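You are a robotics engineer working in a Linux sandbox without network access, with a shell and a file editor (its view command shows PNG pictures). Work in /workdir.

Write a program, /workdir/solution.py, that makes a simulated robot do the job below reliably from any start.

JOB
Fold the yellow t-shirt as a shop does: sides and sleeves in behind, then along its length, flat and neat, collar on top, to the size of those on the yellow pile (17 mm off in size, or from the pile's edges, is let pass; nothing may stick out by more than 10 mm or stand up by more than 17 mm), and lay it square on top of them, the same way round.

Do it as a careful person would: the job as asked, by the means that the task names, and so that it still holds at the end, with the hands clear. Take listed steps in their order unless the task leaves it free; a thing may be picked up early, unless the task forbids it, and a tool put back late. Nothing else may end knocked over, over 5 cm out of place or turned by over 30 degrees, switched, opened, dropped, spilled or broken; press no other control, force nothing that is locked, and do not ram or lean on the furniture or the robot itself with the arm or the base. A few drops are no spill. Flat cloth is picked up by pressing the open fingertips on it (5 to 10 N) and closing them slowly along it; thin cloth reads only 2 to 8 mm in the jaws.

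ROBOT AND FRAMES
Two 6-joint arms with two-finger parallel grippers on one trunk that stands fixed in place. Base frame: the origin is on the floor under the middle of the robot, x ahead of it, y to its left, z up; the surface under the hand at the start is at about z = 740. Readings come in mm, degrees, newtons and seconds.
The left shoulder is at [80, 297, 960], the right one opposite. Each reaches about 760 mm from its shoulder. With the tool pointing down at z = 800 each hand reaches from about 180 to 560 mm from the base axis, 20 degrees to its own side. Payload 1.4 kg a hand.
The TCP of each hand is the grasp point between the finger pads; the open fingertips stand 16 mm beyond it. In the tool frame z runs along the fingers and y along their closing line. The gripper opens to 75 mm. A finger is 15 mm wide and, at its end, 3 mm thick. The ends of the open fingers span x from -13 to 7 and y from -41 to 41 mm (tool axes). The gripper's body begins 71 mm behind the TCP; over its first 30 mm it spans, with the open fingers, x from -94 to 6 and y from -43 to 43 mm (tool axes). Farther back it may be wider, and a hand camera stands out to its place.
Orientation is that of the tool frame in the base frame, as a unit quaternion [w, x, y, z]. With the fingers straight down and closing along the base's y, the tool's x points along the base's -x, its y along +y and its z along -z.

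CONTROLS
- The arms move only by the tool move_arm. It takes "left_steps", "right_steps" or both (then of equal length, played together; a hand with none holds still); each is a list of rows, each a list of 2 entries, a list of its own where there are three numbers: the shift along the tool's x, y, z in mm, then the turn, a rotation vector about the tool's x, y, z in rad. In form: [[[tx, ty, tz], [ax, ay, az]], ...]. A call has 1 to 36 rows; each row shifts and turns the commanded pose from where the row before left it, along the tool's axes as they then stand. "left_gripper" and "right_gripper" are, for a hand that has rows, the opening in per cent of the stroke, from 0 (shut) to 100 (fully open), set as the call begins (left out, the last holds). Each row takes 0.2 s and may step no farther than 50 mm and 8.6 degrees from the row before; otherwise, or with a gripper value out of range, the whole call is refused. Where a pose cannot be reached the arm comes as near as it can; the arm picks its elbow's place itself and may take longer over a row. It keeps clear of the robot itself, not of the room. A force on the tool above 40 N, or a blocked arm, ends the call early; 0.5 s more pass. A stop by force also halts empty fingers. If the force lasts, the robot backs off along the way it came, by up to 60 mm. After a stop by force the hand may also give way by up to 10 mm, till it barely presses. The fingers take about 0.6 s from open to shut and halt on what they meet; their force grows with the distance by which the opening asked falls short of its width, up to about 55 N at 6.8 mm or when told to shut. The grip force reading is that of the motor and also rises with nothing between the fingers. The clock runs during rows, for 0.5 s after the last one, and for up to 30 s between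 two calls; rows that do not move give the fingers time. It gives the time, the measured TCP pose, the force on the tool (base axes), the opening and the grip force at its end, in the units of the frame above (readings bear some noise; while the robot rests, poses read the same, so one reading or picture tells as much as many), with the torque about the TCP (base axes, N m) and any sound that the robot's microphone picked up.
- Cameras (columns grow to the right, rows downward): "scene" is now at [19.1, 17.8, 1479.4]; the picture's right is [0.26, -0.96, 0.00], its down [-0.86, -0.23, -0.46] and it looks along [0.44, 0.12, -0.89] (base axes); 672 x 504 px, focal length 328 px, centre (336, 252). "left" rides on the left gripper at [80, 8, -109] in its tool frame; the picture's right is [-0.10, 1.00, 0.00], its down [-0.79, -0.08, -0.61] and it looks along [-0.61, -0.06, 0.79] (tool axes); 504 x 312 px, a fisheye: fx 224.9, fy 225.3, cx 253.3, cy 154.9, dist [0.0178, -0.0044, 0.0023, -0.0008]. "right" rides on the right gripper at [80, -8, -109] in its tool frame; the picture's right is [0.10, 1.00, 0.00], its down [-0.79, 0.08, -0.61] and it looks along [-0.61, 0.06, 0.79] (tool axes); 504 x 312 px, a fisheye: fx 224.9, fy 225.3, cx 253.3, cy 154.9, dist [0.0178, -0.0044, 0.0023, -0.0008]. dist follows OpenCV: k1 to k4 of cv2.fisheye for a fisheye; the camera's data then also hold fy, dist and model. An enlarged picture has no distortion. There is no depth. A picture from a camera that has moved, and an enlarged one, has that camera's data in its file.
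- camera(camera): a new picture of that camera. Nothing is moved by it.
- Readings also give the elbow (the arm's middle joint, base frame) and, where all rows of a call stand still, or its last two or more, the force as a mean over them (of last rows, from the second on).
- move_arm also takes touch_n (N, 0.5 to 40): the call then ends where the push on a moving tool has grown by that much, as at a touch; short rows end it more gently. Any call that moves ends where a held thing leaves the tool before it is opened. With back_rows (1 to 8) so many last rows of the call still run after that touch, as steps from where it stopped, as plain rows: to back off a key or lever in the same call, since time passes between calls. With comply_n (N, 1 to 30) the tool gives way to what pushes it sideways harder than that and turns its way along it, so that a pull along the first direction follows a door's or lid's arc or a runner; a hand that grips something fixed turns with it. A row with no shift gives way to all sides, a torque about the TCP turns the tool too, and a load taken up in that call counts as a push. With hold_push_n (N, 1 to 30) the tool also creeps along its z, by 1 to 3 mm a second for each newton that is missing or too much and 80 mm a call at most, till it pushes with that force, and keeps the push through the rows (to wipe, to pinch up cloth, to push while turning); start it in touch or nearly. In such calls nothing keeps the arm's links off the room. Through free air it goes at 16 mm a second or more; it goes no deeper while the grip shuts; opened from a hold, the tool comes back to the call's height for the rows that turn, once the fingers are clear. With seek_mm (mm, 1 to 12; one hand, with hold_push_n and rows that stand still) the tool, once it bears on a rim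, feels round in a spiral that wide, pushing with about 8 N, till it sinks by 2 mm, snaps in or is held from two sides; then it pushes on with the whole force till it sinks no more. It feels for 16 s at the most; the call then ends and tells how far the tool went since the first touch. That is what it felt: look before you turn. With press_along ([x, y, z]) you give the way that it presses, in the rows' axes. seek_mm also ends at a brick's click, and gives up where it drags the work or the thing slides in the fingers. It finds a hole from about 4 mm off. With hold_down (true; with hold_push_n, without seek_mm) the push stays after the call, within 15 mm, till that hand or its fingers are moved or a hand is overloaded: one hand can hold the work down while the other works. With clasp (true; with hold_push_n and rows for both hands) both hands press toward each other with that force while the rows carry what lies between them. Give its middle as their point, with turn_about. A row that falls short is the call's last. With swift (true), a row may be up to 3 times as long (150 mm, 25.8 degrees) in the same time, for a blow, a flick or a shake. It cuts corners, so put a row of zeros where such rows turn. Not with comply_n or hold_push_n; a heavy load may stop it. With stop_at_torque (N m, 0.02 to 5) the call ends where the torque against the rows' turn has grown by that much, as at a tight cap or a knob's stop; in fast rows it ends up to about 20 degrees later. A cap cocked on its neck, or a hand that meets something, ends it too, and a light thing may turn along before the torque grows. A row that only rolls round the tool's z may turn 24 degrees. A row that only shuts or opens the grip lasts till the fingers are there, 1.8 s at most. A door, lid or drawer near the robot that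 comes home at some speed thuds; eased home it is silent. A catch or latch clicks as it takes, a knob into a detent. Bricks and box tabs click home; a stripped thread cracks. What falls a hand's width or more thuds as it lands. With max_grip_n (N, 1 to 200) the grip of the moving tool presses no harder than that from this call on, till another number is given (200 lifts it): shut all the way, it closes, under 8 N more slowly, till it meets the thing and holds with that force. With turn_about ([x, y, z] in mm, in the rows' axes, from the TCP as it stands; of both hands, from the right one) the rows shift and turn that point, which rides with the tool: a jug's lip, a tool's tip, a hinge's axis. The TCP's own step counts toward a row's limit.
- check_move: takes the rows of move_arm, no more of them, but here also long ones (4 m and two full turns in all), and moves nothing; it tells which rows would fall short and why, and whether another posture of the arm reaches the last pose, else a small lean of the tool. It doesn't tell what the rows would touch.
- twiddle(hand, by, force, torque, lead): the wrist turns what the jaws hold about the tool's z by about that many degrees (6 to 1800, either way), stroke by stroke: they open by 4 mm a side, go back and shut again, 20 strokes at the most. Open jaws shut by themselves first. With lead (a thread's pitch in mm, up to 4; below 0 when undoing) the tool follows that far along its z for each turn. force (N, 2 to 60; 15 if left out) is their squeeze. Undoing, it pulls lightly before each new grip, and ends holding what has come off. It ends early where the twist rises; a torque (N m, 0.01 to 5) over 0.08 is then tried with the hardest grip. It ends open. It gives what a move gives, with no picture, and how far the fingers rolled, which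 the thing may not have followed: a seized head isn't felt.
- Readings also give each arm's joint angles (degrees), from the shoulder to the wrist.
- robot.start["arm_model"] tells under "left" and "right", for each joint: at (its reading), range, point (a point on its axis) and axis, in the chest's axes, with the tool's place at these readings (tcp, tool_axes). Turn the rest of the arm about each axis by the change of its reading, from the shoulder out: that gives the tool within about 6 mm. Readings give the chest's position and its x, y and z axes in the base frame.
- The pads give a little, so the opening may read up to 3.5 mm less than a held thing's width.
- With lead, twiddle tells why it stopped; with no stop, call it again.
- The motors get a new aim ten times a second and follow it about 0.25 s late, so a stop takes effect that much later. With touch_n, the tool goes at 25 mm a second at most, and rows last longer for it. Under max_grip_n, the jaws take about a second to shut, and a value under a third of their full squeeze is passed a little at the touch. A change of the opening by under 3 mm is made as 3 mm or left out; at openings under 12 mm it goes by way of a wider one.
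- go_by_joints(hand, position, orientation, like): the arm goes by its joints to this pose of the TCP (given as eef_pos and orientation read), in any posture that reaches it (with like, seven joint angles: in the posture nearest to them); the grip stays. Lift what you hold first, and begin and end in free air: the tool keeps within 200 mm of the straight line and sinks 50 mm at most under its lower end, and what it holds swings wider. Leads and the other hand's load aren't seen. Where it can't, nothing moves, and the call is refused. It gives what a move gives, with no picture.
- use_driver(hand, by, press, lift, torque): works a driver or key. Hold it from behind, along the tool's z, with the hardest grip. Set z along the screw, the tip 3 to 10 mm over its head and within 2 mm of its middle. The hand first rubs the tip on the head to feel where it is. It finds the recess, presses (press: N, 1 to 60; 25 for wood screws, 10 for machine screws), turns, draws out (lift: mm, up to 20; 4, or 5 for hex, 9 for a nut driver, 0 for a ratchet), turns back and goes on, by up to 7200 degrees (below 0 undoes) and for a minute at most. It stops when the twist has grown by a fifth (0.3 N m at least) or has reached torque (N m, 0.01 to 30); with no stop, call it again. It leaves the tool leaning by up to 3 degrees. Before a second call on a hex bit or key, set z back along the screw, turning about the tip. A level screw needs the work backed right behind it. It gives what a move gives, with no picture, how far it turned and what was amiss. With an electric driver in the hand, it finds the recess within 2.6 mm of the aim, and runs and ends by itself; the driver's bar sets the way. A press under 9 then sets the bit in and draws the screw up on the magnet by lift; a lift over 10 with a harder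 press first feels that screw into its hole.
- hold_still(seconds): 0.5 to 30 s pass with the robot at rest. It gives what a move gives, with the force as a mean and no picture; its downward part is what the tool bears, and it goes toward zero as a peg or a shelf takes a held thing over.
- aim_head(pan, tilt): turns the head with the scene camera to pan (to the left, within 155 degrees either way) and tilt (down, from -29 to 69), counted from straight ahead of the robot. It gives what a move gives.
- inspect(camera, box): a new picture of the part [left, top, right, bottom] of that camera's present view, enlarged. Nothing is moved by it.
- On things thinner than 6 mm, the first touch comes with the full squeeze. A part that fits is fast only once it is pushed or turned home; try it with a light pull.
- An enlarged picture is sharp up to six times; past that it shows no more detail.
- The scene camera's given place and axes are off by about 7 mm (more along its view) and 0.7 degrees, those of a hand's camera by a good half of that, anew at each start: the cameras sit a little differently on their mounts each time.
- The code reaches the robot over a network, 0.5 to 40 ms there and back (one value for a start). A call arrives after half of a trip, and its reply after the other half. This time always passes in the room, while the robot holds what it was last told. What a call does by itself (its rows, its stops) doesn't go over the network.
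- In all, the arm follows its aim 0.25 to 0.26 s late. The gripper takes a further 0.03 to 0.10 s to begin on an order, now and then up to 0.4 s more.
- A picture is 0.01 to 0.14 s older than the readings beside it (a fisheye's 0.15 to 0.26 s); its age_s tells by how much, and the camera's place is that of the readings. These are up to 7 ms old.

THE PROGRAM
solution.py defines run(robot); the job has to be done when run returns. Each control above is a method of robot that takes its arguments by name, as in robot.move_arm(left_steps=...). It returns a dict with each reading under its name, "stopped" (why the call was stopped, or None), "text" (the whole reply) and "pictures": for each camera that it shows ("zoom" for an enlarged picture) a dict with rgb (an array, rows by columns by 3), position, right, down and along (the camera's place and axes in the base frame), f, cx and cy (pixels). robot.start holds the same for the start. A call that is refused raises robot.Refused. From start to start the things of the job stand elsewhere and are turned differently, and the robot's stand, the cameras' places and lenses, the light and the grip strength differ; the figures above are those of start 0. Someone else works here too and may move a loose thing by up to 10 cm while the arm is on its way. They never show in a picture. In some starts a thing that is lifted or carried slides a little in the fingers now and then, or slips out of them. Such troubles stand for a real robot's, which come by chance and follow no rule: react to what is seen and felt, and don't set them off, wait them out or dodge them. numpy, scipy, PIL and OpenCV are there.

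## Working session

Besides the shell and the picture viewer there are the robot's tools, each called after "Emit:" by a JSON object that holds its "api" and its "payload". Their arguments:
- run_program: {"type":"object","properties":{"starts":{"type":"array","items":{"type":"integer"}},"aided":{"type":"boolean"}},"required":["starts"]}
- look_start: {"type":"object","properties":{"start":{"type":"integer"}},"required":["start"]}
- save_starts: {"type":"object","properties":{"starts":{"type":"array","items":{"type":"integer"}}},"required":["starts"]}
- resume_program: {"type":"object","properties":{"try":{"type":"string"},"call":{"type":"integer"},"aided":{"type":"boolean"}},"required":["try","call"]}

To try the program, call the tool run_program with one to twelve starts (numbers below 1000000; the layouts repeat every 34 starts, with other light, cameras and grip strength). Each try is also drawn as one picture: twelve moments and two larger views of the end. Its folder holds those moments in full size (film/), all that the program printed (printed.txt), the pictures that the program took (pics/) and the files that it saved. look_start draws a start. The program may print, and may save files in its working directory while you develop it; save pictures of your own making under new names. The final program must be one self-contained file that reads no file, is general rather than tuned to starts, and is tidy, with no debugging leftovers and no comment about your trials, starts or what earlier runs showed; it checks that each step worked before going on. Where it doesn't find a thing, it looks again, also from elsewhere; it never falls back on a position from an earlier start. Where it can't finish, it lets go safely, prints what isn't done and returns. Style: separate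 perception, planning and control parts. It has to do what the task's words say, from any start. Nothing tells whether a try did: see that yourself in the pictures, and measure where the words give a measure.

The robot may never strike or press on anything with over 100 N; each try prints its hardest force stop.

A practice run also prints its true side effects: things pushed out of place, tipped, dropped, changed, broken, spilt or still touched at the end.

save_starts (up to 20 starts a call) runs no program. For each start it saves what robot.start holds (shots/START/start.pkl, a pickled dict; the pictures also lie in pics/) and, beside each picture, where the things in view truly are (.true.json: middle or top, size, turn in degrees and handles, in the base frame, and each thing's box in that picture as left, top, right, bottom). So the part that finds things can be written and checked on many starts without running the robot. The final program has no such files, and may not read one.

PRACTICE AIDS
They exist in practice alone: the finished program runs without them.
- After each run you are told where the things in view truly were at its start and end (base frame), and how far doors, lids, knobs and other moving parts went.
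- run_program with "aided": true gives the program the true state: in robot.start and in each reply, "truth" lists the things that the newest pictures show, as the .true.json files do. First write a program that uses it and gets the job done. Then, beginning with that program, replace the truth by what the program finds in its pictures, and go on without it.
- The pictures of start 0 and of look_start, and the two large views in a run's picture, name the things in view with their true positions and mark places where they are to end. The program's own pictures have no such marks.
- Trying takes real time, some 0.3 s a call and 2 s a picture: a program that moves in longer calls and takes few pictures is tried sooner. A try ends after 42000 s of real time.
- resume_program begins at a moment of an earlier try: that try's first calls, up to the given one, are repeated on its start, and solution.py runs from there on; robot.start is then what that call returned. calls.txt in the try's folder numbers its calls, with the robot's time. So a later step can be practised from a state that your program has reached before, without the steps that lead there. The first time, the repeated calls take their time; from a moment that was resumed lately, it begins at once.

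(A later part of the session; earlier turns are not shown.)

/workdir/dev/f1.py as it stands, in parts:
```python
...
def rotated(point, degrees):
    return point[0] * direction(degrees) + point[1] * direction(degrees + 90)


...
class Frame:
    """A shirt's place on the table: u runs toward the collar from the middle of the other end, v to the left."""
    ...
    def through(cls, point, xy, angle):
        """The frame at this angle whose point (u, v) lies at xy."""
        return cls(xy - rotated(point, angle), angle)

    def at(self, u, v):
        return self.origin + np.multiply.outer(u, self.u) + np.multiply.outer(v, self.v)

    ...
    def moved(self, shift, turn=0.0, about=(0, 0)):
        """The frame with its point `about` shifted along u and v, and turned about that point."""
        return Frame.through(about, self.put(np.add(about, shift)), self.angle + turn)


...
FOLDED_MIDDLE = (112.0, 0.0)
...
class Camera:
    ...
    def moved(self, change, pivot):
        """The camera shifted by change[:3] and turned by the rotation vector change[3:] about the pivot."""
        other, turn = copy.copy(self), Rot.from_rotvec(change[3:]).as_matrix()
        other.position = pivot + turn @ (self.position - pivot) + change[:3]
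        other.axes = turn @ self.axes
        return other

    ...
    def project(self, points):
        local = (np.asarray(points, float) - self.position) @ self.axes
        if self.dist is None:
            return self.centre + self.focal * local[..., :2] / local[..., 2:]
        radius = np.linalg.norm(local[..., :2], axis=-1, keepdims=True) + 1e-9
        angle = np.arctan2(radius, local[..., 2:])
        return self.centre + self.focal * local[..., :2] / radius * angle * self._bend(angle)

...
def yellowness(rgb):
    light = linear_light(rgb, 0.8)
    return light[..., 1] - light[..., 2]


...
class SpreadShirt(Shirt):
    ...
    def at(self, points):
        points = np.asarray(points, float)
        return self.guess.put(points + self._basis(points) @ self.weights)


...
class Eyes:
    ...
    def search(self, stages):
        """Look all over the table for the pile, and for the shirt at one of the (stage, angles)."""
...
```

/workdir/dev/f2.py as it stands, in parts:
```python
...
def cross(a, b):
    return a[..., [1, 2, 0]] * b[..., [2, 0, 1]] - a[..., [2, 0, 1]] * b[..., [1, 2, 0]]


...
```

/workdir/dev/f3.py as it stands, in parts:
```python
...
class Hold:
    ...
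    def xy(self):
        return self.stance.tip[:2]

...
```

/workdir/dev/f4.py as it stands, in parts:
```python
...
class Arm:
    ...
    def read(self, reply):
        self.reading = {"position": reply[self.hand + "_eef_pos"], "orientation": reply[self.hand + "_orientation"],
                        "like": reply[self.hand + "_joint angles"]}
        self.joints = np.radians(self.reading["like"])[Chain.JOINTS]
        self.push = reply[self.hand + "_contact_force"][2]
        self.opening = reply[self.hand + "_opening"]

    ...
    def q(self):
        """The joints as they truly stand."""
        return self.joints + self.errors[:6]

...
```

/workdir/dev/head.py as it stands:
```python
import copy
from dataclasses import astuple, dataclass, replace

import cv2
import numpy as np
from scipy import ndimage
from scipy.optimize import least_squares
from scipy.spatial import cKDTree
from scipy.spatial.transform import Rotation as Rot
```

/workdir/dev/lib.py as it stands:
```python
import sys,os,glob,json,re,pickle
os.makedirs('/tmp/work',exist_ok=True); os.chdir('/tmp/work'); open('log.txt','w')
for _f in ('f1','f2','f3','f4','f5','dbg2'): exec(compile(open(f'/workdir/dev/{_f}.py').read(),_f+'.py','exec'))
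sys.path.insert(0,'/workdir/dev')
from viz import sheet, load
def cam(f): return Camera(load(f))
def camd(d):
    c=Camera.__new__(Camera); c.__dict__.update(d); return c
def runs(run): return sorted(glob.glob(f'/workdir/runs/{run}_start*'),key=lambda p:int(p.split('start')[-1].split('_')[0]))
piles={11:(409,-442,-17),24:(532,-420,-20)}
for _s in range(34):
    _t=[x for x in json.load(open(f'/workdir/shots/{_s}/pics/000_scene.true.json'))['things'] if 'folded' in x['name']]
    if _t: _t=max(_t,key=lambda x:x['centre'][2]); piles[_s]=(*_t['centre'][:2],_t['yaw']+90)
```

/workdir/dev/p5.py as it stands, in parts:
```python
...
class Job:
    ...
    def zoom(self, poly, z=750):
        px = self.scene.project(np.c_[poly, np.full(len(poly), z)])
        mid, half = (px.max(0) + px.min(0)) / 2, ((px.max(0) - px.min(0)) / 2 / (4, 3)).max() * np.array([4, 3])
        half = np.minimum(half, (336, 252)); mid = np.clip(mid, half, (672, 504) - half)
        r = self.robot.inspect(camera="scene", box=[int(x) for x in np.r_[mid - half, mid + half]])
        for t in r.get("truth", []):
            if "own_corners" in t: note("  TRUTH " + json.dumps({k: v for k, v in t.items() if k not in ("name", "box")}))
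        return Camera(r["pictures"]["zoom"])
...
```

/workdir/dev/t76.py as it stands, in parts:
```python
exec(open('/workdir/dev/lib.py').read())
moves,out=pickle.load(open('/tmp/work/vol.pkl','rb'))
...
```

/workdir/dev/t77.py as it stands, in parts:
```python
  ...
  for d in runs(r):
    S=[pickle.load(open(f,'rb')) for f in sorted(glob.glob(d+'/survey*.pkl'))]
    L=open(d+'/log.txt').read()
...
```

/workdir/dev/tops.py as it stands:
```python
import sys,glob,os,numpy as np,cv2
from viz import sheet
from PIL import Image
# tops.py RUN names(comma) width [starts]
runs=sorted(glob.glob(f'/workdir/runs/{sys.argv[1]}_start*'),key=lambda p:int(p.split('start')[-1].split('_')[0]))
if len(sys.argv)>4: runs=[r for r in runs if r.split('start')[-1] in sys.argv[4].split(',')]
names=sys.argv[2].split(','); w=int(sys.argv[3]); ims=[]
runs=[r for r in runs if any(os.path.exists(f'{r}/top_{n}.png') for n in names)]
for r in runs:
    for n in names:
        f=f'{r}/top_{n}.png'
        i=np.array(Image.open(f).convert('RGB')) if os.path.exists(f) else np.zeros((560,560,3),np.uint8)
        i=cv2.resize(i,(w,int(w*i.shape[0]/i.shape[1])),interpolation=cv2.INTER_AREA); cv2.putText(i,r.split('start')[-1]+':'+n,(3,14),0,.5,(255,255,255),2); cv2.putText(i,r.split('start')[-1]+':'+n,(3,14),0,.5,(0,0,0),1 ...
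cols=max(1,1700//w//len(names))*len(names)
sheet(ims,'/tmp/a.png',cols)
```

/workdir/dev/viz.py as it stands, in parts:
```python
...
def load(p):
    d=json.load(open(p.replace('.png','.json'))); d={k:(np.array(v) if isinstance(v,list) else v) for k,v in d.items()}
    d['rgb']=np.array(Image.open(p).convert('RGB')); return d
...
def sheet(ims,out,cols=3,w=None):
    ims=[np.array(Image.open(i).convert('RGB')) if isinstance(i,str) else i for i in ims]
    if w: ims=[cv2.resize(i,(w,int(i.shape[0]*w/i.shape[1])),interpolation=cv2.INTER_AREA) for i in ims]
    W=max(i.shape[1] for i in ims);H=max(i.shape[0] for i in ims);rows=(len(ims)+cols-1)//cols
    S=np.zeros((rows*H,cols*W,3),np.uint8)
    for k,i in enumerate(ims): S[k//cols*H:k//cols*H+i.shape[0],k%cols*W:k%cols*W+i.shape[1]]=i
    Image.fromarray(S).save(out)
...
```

View /tmp/a.png

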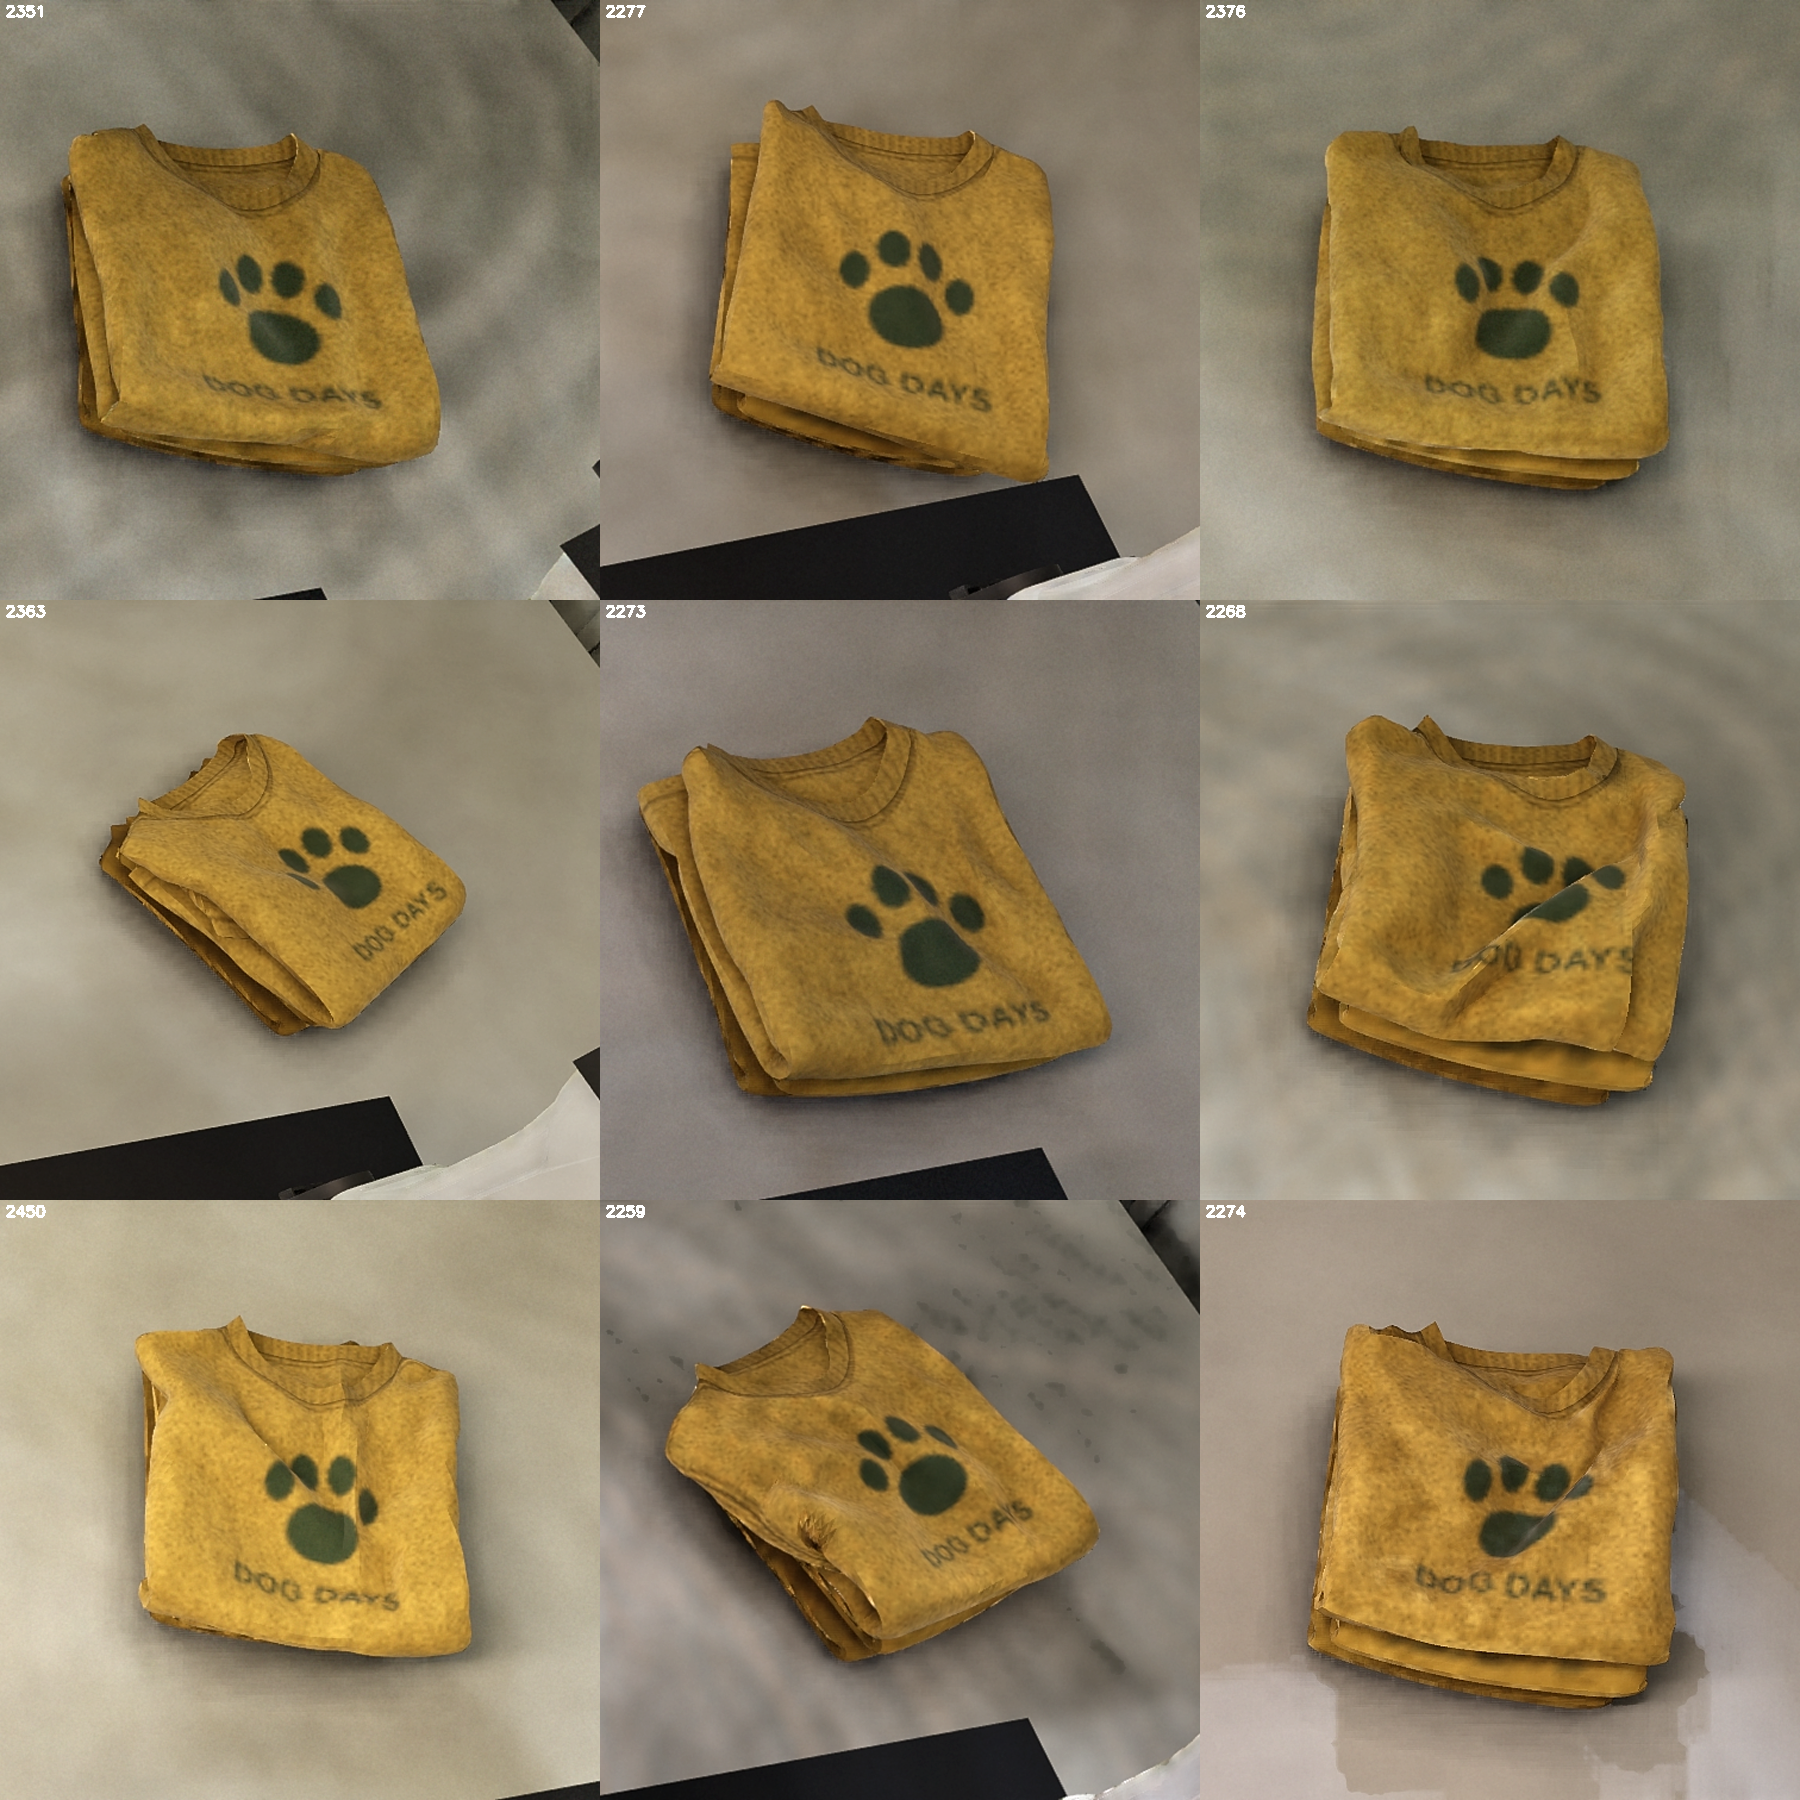

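View /workdir/runs/035_start2363/film.png

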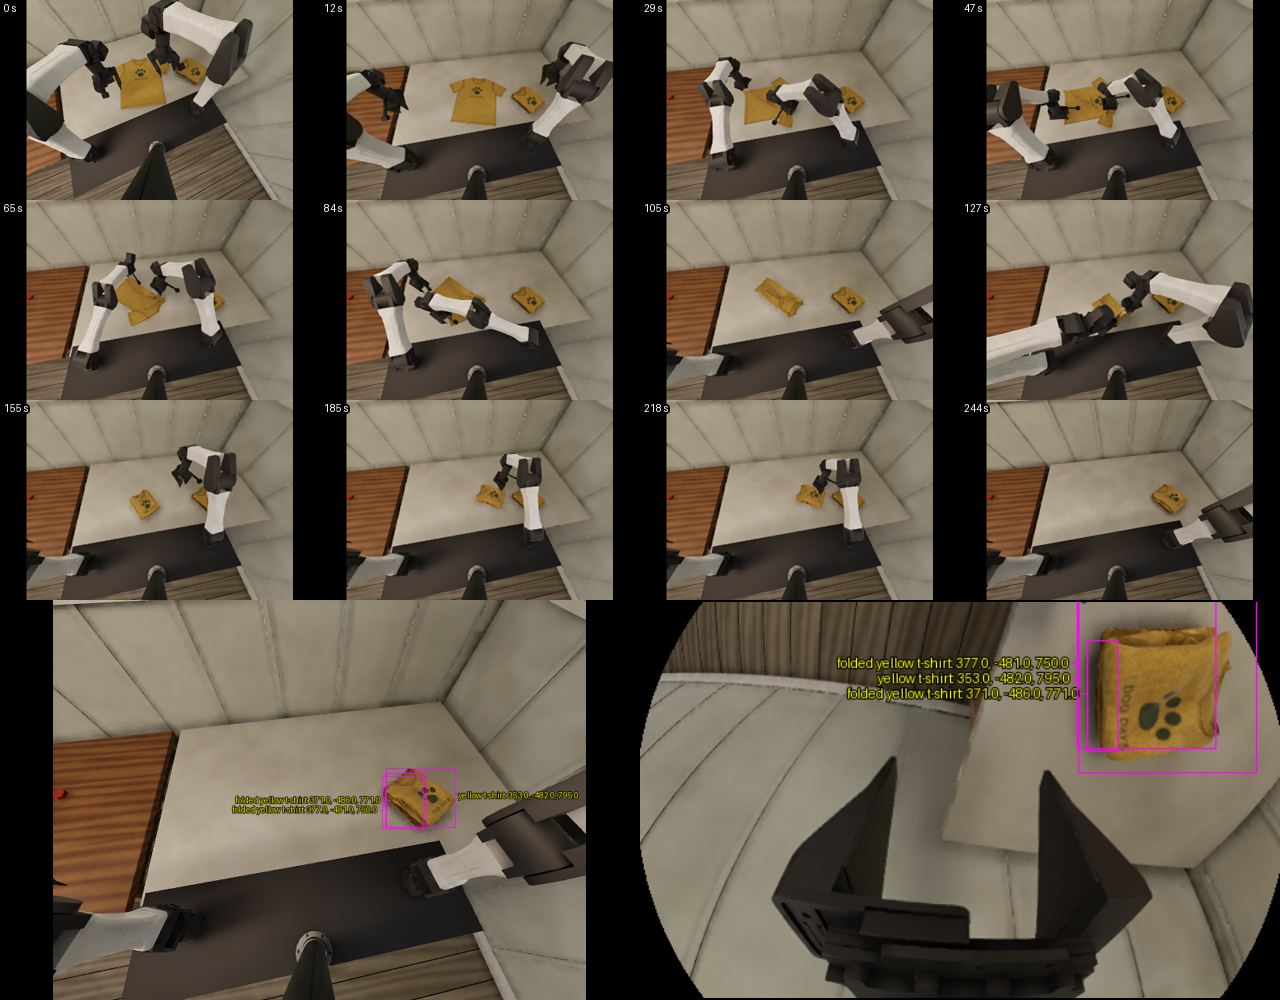

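```bash
cd /workdir/dev; cat stereo.py; sed -n 1,202p f2.py
```

```text
"""stereo.py RUN name [starts]: true top view and height map from the survey pair"""
import sys,glob,pickle,re,os,numpy as np,cv2
exec(open('/workdir/dev/head.py').read()); exec(open('/workdir/dev/per.py').read())
from viz import sheet
def cam(d):
    c=Camera.__new__(Camera); c.__dict__.update(d); return c
from viz import load
def heights(path):
    o,a,z0,shots=pickle.load(open(path,'rb')); P=Frame(o,a); hands=list(map(cam,shots)); d=os.path.dirname(path); z0+=745
    zooms=[load(f) for f in sorted(glob.glob(d+'/pics/*zoom.png'))]
    k=[i for i,z in enumerate(zooms) if z['rgb'].shape==hands[0].rgb.shape and (z['rgb']==hands[0].rgb).all()][0]
    cands=[Camera(z) for z in zooms[:k] if z['position'][2]>1400][-2:]
    S=min(cands[::-1],key=lambda c:round(np.linalg.norm(c.project(np.r_[P.at(112,0),z0])-(336,252))/60))
    scene,S,hands=S,hands[0],hands[1:]
    u,v=np.arange(270,-40,-1.0),np.arange(140,-140,-1.0); xy=P.at(*np.meshgrid(u,v,indexing='ij'))
    def top(c,im,z):
        px=c.project(np.dstack([xy,np.broadcast_to(z,xy.shape[:2])])).astype(np.float32); return cv2.remap(im,px[...,0],px[...,1],cv2.INTER_LINEAR)
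    def tex(c):
        g=np.log(c.rgb[...,:2].astype(np.float32).sum(2)+20); g=cv2.GaussianBlur(g,(0,0),1.0)-cv2.GaussianBlur(g,(0,0),5)
        return g/np.sqrt(cv2.GaussianBlur(g*g,(0,0),6)+2e-5)*cv2.erode((c.rgb.max(2)>62).astype(np.uint8),np.ones((9,9),np.uint8))
    ts=tex(S); base=top(S,ts,z0); out=[]
    for B in hands:
        tb=tex(B); im=top(B,tb,z0); M=[]
        for r in range(50,265,12):
            for c in range(50,232,12):
                sc=cv2.matchTemplate(im[r-46:r+46,c-46:c+46],base[r-12:r+12,c-12:c+12],cv2.TM_CCOEFF_NORMED); _,m,_,(x,y)=cv2.minMaxLoc(sc)
                if m>0.5: M.append((*P.at(u[r],v[c]),*P.at(u[r]-(y-34),v[c]-(x-34))))
        M=np.array(M).reshape(-1,4); piv=np.r_[P.at(112,0),z0]
        rs=np.c_[M[:,:2],np.full(len(M),z0)]-S.position; rb=np.c_[M[:,2:],np.full(len(M),z0)]-B.position; rb=rb@B.axes
        def res(x):
            C=B.moved(x*[1,1,1,.01,.01,.01],piv); w=rb@C.axes.T; n=np.cross(rs,w); n/=np.linalg.norm(n,axis=1,keepdims=True)
            d=C.position-S.position; t=(np.cross(d,w)*n).sum(1)/(np.cross(rs,w)*n).sum(1); z=S.position[2]+t*rs[:,2]
            rob=lambda e:np.sign(e)*fs*np.sqrt(np.log1p((e/fs)**2))
            return np.r_[rob(n@d/0.5*90/np.linalg.norm(d)),rob((z-z0)/60),x/[4,4,4,.6,.6,.6]]
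        x=np.zeros(6)
        for fs in (3,1.5,0.7): x=least_squares(res,x).x
        out.append((B.moved(x*[1,1,1,.01,.01,.01],piv),tb,(np.abs(res(x)[:len(M)])<2).sum()))
    zs=z0+np.arange(-45,50,1.25)
    def ncc(x,y,s=3.5):
        f=lambda t:cv2.GaussianBlur(t,(0,0),s); return f(x*y)/np.sqrt(f(x*x)*f(y*y)+1e-2)
    Vs=[np.array([ncc(top(S,ts,z),top(B,tb,z)) for z in zs]) for B,tb,_ in out]
    sh=0; V=Vs[0]; cost=(1-V).astype(np.float32); tot=np.zeros_like(cost)
    for ax in (1,2):
        for fl in (1,-1):
            c=np.moveaxis(cost,ax,0)[::fl]; L=c.copy()
                p=L[i-1]; m=p.min(0); q=np.minimum(p,m+3.0); q[1:]=np.minimum(q[1:],p[:-1]+.15); q[:-1]=np.minimum(q[:-1],p[1:]+.15); L[i]+=q-m
            tot+=np.moveaxis(L[::fl],0,ax)
    k=tot.argmin(0); Z=cv2.medianBlur(zs[k].astype(np.float32),5); conf=np.take_along_axis(V,k[None],0)[0]
    return P,Z,conf,top(scene,scene.rgb,z0),u,v
if __name__=='__main__':
    runs=sorted(glob.glob(f'/workdir/runs/{sys.argv[1]}_start*'),key=lambda p:int(p.split('start')[-1]))
    if len(sys.argv)>3: runs=[r for r in runs if r.split('start')[-1] in sys.argv[3].split(',')]
    ims=[]
    for r in runs:
        for name in sys.argv[2].split(','):
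            f=f'{r}/survey_{name}.pkl'
            if not os.path.exists(f): continue
            if not os.path.exists(f+'.h'): P,Z,conf,rgb,u,v=heights(f); pickle.dump((Z,conf,rgb),open(f+'.h','wb'))
            Z,conf,rgb=pickle.load(open(f+'.h','rb')); rgb=rgb.copy()
            ok=(cv2.GaussianBlur(conf,(0,0),3)>0.25); med=np.median(Z[90:230,80:200])
            hm=cv2.applyColorMap(np.clip((Z-med+25)*255/50,0,255).astype(np.uint8),cv2.COLORMAP_JET)[...,::-1].copy(); hm[~ok]=60
            for t in (rgb,hm): cv2.putText(t,f"{r.split('start')[-1]}:{name} med {med:.0f}",(3,14),0,.5,(255,255,255),1)
            ims+=[rgb,hm]
    sheet(ims,'/tmp/a.png',6 if len(sys.argv[2])==1 else 4)


# ---------------------------------------------------------------- planning: the arms

HANDS = ("left", "right")
OTHER = {"left": "right", "right": "left"}
SIDE = {"left": 1, "right": -1}
UP = np.array([0.0, 0.0, 1.0])
TIP, TIP_HALF_WIDTH = np.array([-2.0, 0.0, 16.0]), 8.0      # the middle of the fingers' ends, in tool axes
JOINT_LIMITS = np.radians([[-130, 130], [-60, 105], [34, 152], [-81, 81], [12, 168], [-112, 112]])
JOINT_STEP = 0.25                                           # the most that a joint turns in one row
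# Balls (link, x, y, z, radius) that hold an arm: upper arm, forearm, wrist and hand, each in its own axes.
ARM_BALLS = np.array([[0, 0, 0, 0, 50], [0, 65, 0, 2, 44], [0, 132, 0, 0, 50], [0, 201, 0, 0, 48], [0, 280, 0, 2, 60],
                      [1, 61, 0, 26, 46], [1, 31, 0, 58, 85], [1, 115, 0, 10, 40], [1, 162, 0, 0, 30],
                      [1, 211, 0, 18, 42], [1, 250, 0, -22, 39], [2, 14, 0, -2, 49], [2, 96, 0, 24, 35],
                      [3, 85, 0, -118, 18], [3, 40, 0, -115, 10], [3, -85, 53, -64, 15], [3, -85, -53, -64, 15],
                      [3, -46, 0, -159, 32], [3, -44, 0, -100, 35], [3, -15, 45, -48, 15], [3, -15, -45, -48, 15],
                      [3, -3, 30, 0, 10], [3, -3, -30, 0, 10]])
# Balls (x, y, z, radius; tool axes) that must stay off the table: the camera, the gripper's body and the wrist.
HAND_BALLS = np.array([[80, 0, -109, 27], [40, 0, -115, 12], [-88, 37, -80, 10], [-88, -37, -80, 10],
                       [0, 37, -80, 10], [0, -37, -80, 10], [-44, 0, -140, 45], [-44, 0, -205, 52]], float)
ARM_GAP, PLATE_GAP, SHOULDER_GAP = 38.0, 18.0, 68.0       # the last from the shoulder's upright axis


def quaternion_matrix(q):
    return Rot.from_quat([q[1], q[2], q[3], q[0]]).as_matrix()


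def cross(a, b):
    return a[..., [1, 2, 0]] * b[..., [2, 0, 1]] - a[..., [2, 0, 1]] * b[..., [1, 2, 0]]


def ball_gaps(a, b):
    return np.linalg.norm(a[:, None] - b[None], axis=2) - ARM_BALLS[:, 4, None] - ARM_BALLS[:, 4]


@dataclass
class Goal:
    """Where the fingertips are to be, and how the hand should stand.

    The jaws close across the heading. Lean points the fingers along the heading; tilt raises the left finger.
    Slack 0 holds tilt and heading fast, slack 1 lets them yield to the reach; the lean always yields.
    A firm goal (1) keeps an edge that was pinched at this lean pointing along the heading, whatever else yields.
    All of the hand but the fingers stays over the floor.
    """
    tip: np.ndarray
    heading: float
    lean: float = 0.0
    tilt: float = 0.0
    slack: float = 0.0
    floor: float = TABLE_Z
    firm: float = 0.0

    def toward(self, other, share):
        return Goal(*(a + (b - a) * share for a, b in zip(astuple(self), astuple(other))))

    def but(self, shift=(0, 0, 0), **changes):
        return replace(self, tip=self.tip + np.asarray(shift, float), **changes)

    def rows_to(self, other, step):
        """How many rows the way to the other goal takes, at this many mm a row."""
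        turn = np.abs(np.subtract(astuple(other)[1:4], astuple(self)[1:4])).max()
        return max(1, int(np.ceil(max(np.linalg.norm(other.tip - self.tip) / step, turn / 6) - 0.05)))


class Chain:
    """One arm's joints and links."""

    JOINTS = [0, 1, 3, 4, 5, 6]

    def __init__(self, start, hand):
        model = start["arm_model"][hand]
        chest_axes, chest = np.array(start["chest axes"]), np.array(start["chest position"])
        self.zero = np.radians(np.array(model["at"])[self.JOINTS])
        self.points = np.array(model["point"])[self.JOINTS] @ chest_axes + chest
        axes = np.array(model["axis"])[self.JOINTS] @ chest_axes
        self.axes = axes / np.linalg.norm(axes, axis=1, keepdims=True)
        self.tcp = np.array(start[hand + "_eef_pos"], float)
        self.tool = quaternion_matrix(start[hand + "_orientation"])
        self.side, self.base = SIDE[hand], self.points[0, :2]
        self.shoulder = np.array([[*self.base, PLATE[1, 2]], [*self.base, PLATE[1, 2] + 120]])
        self.shift, self.offsets = np.zeros(3), np.zeros(6)      # of the true arm from the one that is read

    def forward(self, q, shift=0.0):
        """TCP, tool axes, and a point on and the axis of each joint."""
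        turn, place, points, axes = np.eye(3), np.zeros(3) + shift, [], []
        for axis, point, angle in zip(self.axes, self.points, q - self.zero):
            points.append(turn @ point + place)
            axes.append(turn @ axis)
            turn = turn @ cv2.Rodrigues(axis * angle)[0]
            place = points[-1] - turn @ point
        return turn @ self.tcp + place, turn @ self.tool, np.array(points), np.array(axes)

    def tip(self, q):
        tcp, tool, _, _ = self.forward(q, self.shift)
        return tcp + tool @ TIP - UP * TIP_HALF_WIDTH * abs(tool[2, 0])

    def goal(self, q, like):
        """The goal that this posture fulfils, otherwise like the given one."""
        tool = self.forward(q)[1]
        heading = like.heading + wrap(np.degrees(np.arctan2(-tool[0, 1], tool[1, 1])) - like.heading)
        return replace(like, tip=self.tip(q), heading=heading, lean=np.degrees(np.arctan2(-tool[2, 0], -tool[2, 2])),
                       tilt=np.degrees(np.arcsin(tool[2, 1])))

    def balls(self, q):
        """The centres of the ARM_BALLS, as the robot itself reckons them."""
        tcp, tool, points, axes = self.forward(q - self.offsets)
        along = np.diff(points[1:5], axis=0)
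        along /= np.linalg.norm(along, axis=1, keepdims=True)
        frames = np.r_[np.stack([along, np.tile(axes[1], (3, 1)), cross(along, axes[1])], -1), [tool]]
        link = ARM_BALLS[:, 0]
        return np.r_[points[1:4], [tcp]][link] + np.einsum("kij,kj->ki", frames[link], ARM_BALLS[:, 1:4])

    def _goal_misses(self, q, goal):
        """Pairs of a weighted miss and its slope: of the fingertips' place, the hand's stance, and the floor."""
        tcp, tool, points, axes = self.forward(q, self.shift)
        end = tcp + tool @ TIP
        yield from zip((end - UP * TIP_HALF_WIDTH * abs(tool[2, 0]) - goal.tip) / 0.3, cross(axes, end - points).T / 0.3)
        ahead, left = np.r_[direction(goal.heading), 0], np.r_[direction(goal.heading + 90), 0]
        tilt, lean = np.radians(goal.tilt), np.radians(goal.lean)
        upright = UP * np.cos(tilt) - left * np.sin(tilt)
        if goal.firm > 0.5:
            edge = tool[:, 2] * np.sin(lean) - tool[:, 0] * np.cos(lean)
            right_angles = (tool[:, 1], upright, 6), (edge, left, 1), (edge, UP, 5)
        else:
            right_angles = ((tool[:, 1], upright, 0.7 + 14 * goal.slack), (tool[:, 1], ahead, 3 + 12 * goal.slack),
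                            (tool[:, 2], ahead * np.cos(lean) + upright * np.sin(lean), 15))
        for axis, normal, give in right_angles:
            yield axis @ normal / np.radians(give), cross(axes, axis) @ normal / np.radians(give)
        centres = tcp + HAND_BALLS[:, :3] @ tool.T
        for centre, room in zip(centres, centres[:, 2] - goal.floor - HAND_BALLS[:, 3] - 10):
            if room < 0:
                yield room, cross(axes, centre - points) @ UP

    def _robot_misses(self, q, other, before, caution):
        """Pairs of a weighted miss and its slope: of the joints' limits, and the gaps to the trunk and the other arm."""
        beyond = q - self.offsets - np.clip(q - self.offsets, *(JOINT_LIMITS + caution * np.radians([3, -3])).T)
        if before is not None:
            beyond += q - np.clip(q, before - JOINT_STEP, before + JOINT_STEP)
        yield from zip(beyond / 0.005, np.diag(beyond != 0) / 0.005)
        tcp, _, points, axes = self.forward(q, self.shift)
        if other is None and tcp[0] > 360:
            return
        own = self.balls(q)
        for box, gap in (PLATE, PLATE_GAP), (self.shoulder, SHOULDER_GAP):
            ways = own - np.clip(own, *box)
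            ways[~ways.any(1)] = (1e-3, 0, 0)
            rooms = np.linalg.norm(ways, axis=1) - ARM_BALLS[:, 4] - gap - 8 * caution
            for i in np.nonzero((rooms < 0) & (ARM_BALLS[:, 0] == 3))[0]:
                yield rooms[i], cross(axes, own[i] - points) @ ways[i] / np.linalg.norm(ways[i])
        if other is not None:
            rooms = ball_gaps(own, other) - ARM_GAP - 12 * caution
            for i in np.nonzero(rooms.min(1) < 0)[0]:
                way, moving = own[i] - other[rooms[i].argmin()], np.arange(6) < (2, 3, 4, 6)[ARM_BALLS[i, 0]]
                yield rooms[i].min() / 2, cross(axes, own[i] - points) @ way / np.linalg.norm(way) * moving / 2

    def _rough_posture(self, goal):
        toward = bearing(goal.tip[:2] - self.base)
        roll = np.clip(wrap(goal.heading - toward), -105, 105)
        return np.radians([toward * np.sign(self.axes[0, 2]), 35, 95, 40, 90, roll * self.side])

    def solve(self, goal, q=None, other=None, before=None, caution=0):
        """The posture that best meets the goal, and its cost (under 10 is good).

        It keeps clear of the other arm's balls, the more so with caution, and within a row of the posture before.
        """
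        q, damping, step = self._rough_posture(goal) if q is None else q, 2.0, np.ones(6)
        for _ in range(60):
            pairs = [*self._goal_misses(q, goal), *self._robot_misses(q, other, before, caution)]
            misses, slopes = map(np.array, zip(*pairs))
            if np.abs(step).max() < 3e-4:
                break
            step = -np.linalg.solve(slopes.T @ slopes + damping * np.eye(6), slopes.T @ misses)
            step *= min(1.0, 0.15 / (np.abs(step).max() + 1e-12))
            q, damping = q + step, damping * 1.18
        return q, float(misses @ misses)

    def cost(self, goals):
        """How hard it is to meet these goals one after the other."""
        q, total = None, 0.0
        for goal in goals:
            q, cost = self.solve(goal, q)
            total += cost
        return total


def solve_both(chains, goals, postures, steady=False, caution=0):
    """The postures with those of the hands that have goals renewed, clear of each other. Steady: within one row."""
    before, postures = postures if steady else {}, dict(postures)
    for hand, goal in goals.items():
        postures[hand], cost = chains[hand].solve(goal, postures.get(hand), None, before.get(hand), caution)
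        hard(cost, hand, goal, postures[hand])
    for turn in range(4):
        balls = {hand: chains[hand].balls(postures[hand]) for hand in HANDS}
        if ball_gaps(*balls.values()).min() > ARM_GAP - 4 + 12 * caution:
            break
        for i, (hand, goal) in enumerate(goals.items()):
            clear, _ = chains[hand].solve(goal, postures[hand], balls[OTHER[hand]], before.get(hand), caution)
            halfway = len(goals) > 1 and turn == i == 0
            postures[hand] = (clear + postures[hand]) / 2 if halfway else clear
            balls[hand] = chains[hand].balls(postures[hand])
    return postures
```

```bash
cd /workdir/dev; cat > t79.py <<'EOF'
exec(open('/workdir/dev/lib.py').read())
def heights(d):
    s=pickle.load(open(sorted(glob.glob(d+'/survey*.pkl'))[-1],'rb')); B=camd(s['camera']); top=s['truth']['top']
    P=Frame.through(FOLDED_MIDDLE,np.array(top[0][:2]),top[1]); z0=806
    S=cam(sorted(glob.glob(d+'/pics/*zoom.png'))[-1])
    u,v=np.arange(270,-40,-1.0),np.arange(140,-140,-1.0); xy=P.at(*np.meshgrid(u,v,indexing='ij'))
    def topv(c,im,z):
        px=c.project(np.dstack([xy,np.broadcast_to(z,xy.shape[:2])])).astype(np.float32); return cv2.remap(im,px[...,0],px[...,1],cv2.INTER_LINEAR)
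    def tex(c,k):
        g=np.log(c.rgb[...,:2].astype(np.float32).sum(2)+20); g=cv2.GaussianBlur(g,(0,0),0.9*k)-cv2.GaussianBlur(g,(0,0),4*k)
        return g/np.sqrt(cv2.GaussianBlur(g*g,(0,0),5*k)+2e-5)*cv2.erode((yellowness(c.rgb)>0.35).astype(np.uint8),np.ones((3,3),np.uint8))
    mm=lambda c:np.linalg.norm(c.project(np.r_[P.at(112,10),z0])-c.project(np.r_[P.at(112,0),z0]))/10
    ts=tex(S,mm(S)/mm(B)); tb=tex(B,1); base=topv(S,ts,z0); im=topv(B,tb,z0)
    # coarse shift
    sc=cv2.matchTemplate(im,base[90:230,80:200],cv2.TM_CCOEFF_NORMED); _,m,_,(x,y)=cv2.minMaxLoc(sc)
    B=B.moved(np.r_[rotated((y-90,x-80),P.angle),0,0,0,0],B.position); im=topv(B,tb,z0); M=[]
    for r in range(50,265,10):
        for c in range(50,232,10):
            sc=cv2.matchTemplate(im[r-28:r+28,c-28:c+28],base[r-14:r+14,c-14:c+14],cv2.TM_CCOEFF_NORMED); _,m,_,(x,y)=cv2.minMaxLoc(sc)
            if m>0.5: M.append((*P.at(u[r],v[c]),*P.at(u[r]-(y-14),v[c]-(x-14))))
    M=np.array(M).reshape(-1,4); piv=np.r_[P.at(112,0),z0]
    rs=np.c_[M[:,:2],np.full(len(M),z0)]-S.position; rb=np.c_[M[:,2:],np.full(len(M),z0)]-B.position; rb=rb@B.axes
    def res(x):
        C=B.moved(x*[1,1,1,.01,.01,.01],piv); w=rb@C.axes.T; n=np.cross(rs,w); n/=np.linalg.norm(n,axis=1,keepdims=True)
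        dd=C.position-S.position; t=(np.cross(dd,w)*n).sum(1)/(np.cross(rs,w)*n).sum(1); z=S.position[2]+t*rs[:,2]
        rob=lambda e:np.sign(e)*fs*np.sqrt(np.log1p((e/fs)**2))
        return np.r_[rob(n@dd/0.5*250/np.linalg.norm(dd)),rob((z-z0)/40),x/[6,6,5,1.5,1.5,2]]
    x=np.zeros(6)
    for fs in (3,1.5,0.7): x=least_squares(res,x).x
    B=B.moved(x*[1,1,1,.01,.01,.01],piv)
    zs=z0+np.arange(-30,30,1.0)
    def ncc(x,y,s=4.5):
        f=lambda t:cv2.GaussianBlur(t,(0,0),s); return f(x*y)/np.sqrt(f(x*x)*f(y*y)+1e-2)
    V=np.array([ncc(topv(S,ts,z),topv(B,tb,z)) for z in zs]); cost=(1-V).astype(np.float32); tot=np.zeros_like(cost)
    for ax in (1,2):
        for fl in (1,-1):
            c=np.moveaxis(cost,ax,0)[::fl]; L=c.copy()
            for i in range(1,len(c)):
                p=L[i-1]; m=p.min(0); q=np.minimum(p,m+3.0); q[1:]=np.minimum(q[1:],p[:-1]+.15); q[:-1]=np.minimum(q[:-1],p[1:]+.15); L[i]+=q-m
            tot+=np.moveaxis(L[::fl],0,ax)
    k=tot.argmin(0); Z=cv2.medianBlur(zs[k].astype(np.float32),5); conf=np.take_along_axis(V,k[None],0)[0]
    return Z,conf,topv(S,S.rgb,z0),s['truth']['shirt']['top_z']-782,len(M)
ims=[]
for st in sys.argv[1].split(','):
    d=glob.glob(f'/workdir/runs/0??_start{st}')[0]
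    Z,conf,rgb,top,n=heights(d); rgb=np.clip(rgb*1.3,0,255).astype(np.uint8)
    ok=(cv2.GaussianBlur(conf,(0,0),3)>0.3); med=np.median(Z[60:260,55:225][ok[60:260,55:225]])
    hm=cv2.applyColorMap(np.clip((Z-med+20)*255/40,0,255).astype(np.uint8),cv2.COLORMAP_JET)[...,::-1].copy(); hm[~ok]=60
    for t in (rgb,hm): cv2.putText(t,f"{st} top {top} p99-med {np.percentile(Z[ok],99)-med:.0f} n{n}",(3,14),0,.5,(255,255,255),1)
    ims+=[rgb,hm]
sheet(ims,'/tmp/a.png',6)
EOF
time python3 t79.py 2351,2277,2376,2363,2273,2268,2450,2259,2274,2359,2373,2244,2269,2265,2246
```

```text
real	0m15.558s
user	0m14.929s
sys	0m0.733s
```

View /tmp/a.png

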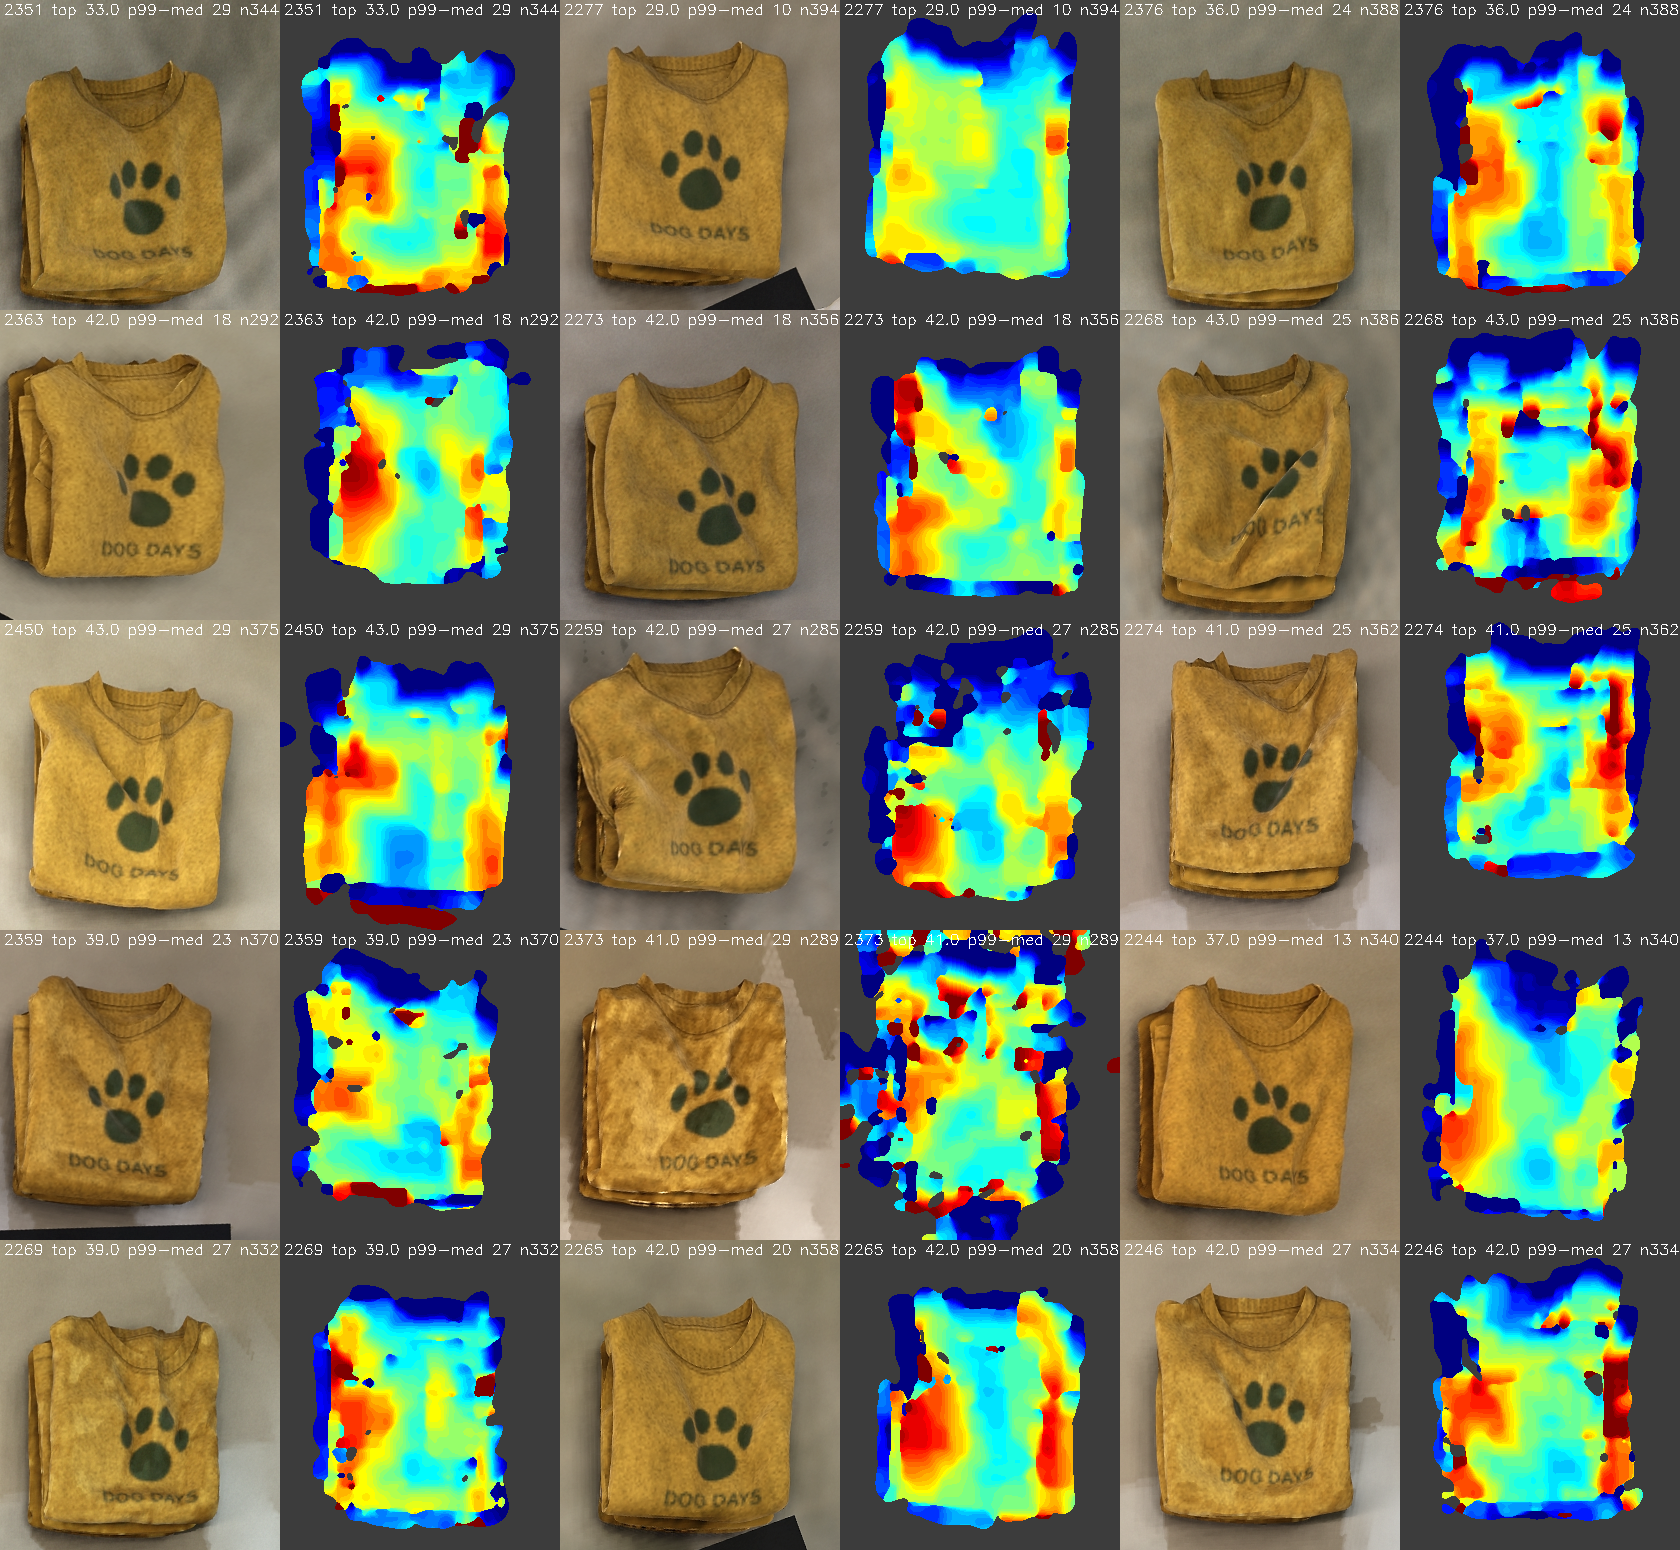

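```bash
cd /workdir/dev; cat > t80.py <<'EOF'
import glob,re,ast,numpy as np
R=[]
for r in ('033','034','035','036'):
  for d in sorted(glob.glob(f'/workdir/runs/{r}_start*')):
    T=None; o={}; 
    for l in open(d+'/log.txt'):
        m=re.match(r'\s+TRUTH top (\d+) centre (\[.*?\])',l)
        if m: T=int(m.group(1)),ast.literal_eval(m.group(2))[2]
        if l.startswith('folded on one side:'): o['flap']=T[0]-740
        if l.startswith('folded on both sides:'): o['strip']=T[0]-740; o['smid']=T[1]-740; o['w']=int(re.search(r'width (\d+)',l).group(1))
        if 'ridges' in l: o['ridges']=int(l.split()[1]); o['R']=int(l.split()[3])
        if l.startswith('folded:'): o.setdefault('pk',T[0]-740); o.setdefault('pmid',T[1]-740)
        if l.startswith('SURVEY'): o.setdefault('end',T[0]-782)
    if 'end' in o: print(d[-4:],o); R.append([o[k] for k in ('flap','ridges','R','strip','smid','w','pk','pmid','end')])
R=np.array(R,float); np.set_printoptions(precision=2,suppress=True,linewidth=150); print(R.mean(0)); print(R.std(0)); print(np.corrcoef(R.T))
EOF
python3 t80.py; python3 tops.py 036 flap1,strip1 280
```

```text
2244 {'flap': 25, 'strip': 26, 'smid': 7, 'w': 182, 'pk': 45, 'pmid': 14, 'end': 37}Traceback (most recent call last):
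  File "/workdir/dev/t80.py", line 14, in <module>
    if 'end' in o: print(d[-4:],o); R.append([o[k] for k in ('flap','ridges','R','strip','smid','w','pk','pmid','end')])
                                              ~^^^
KeyError: 'ridges'
```

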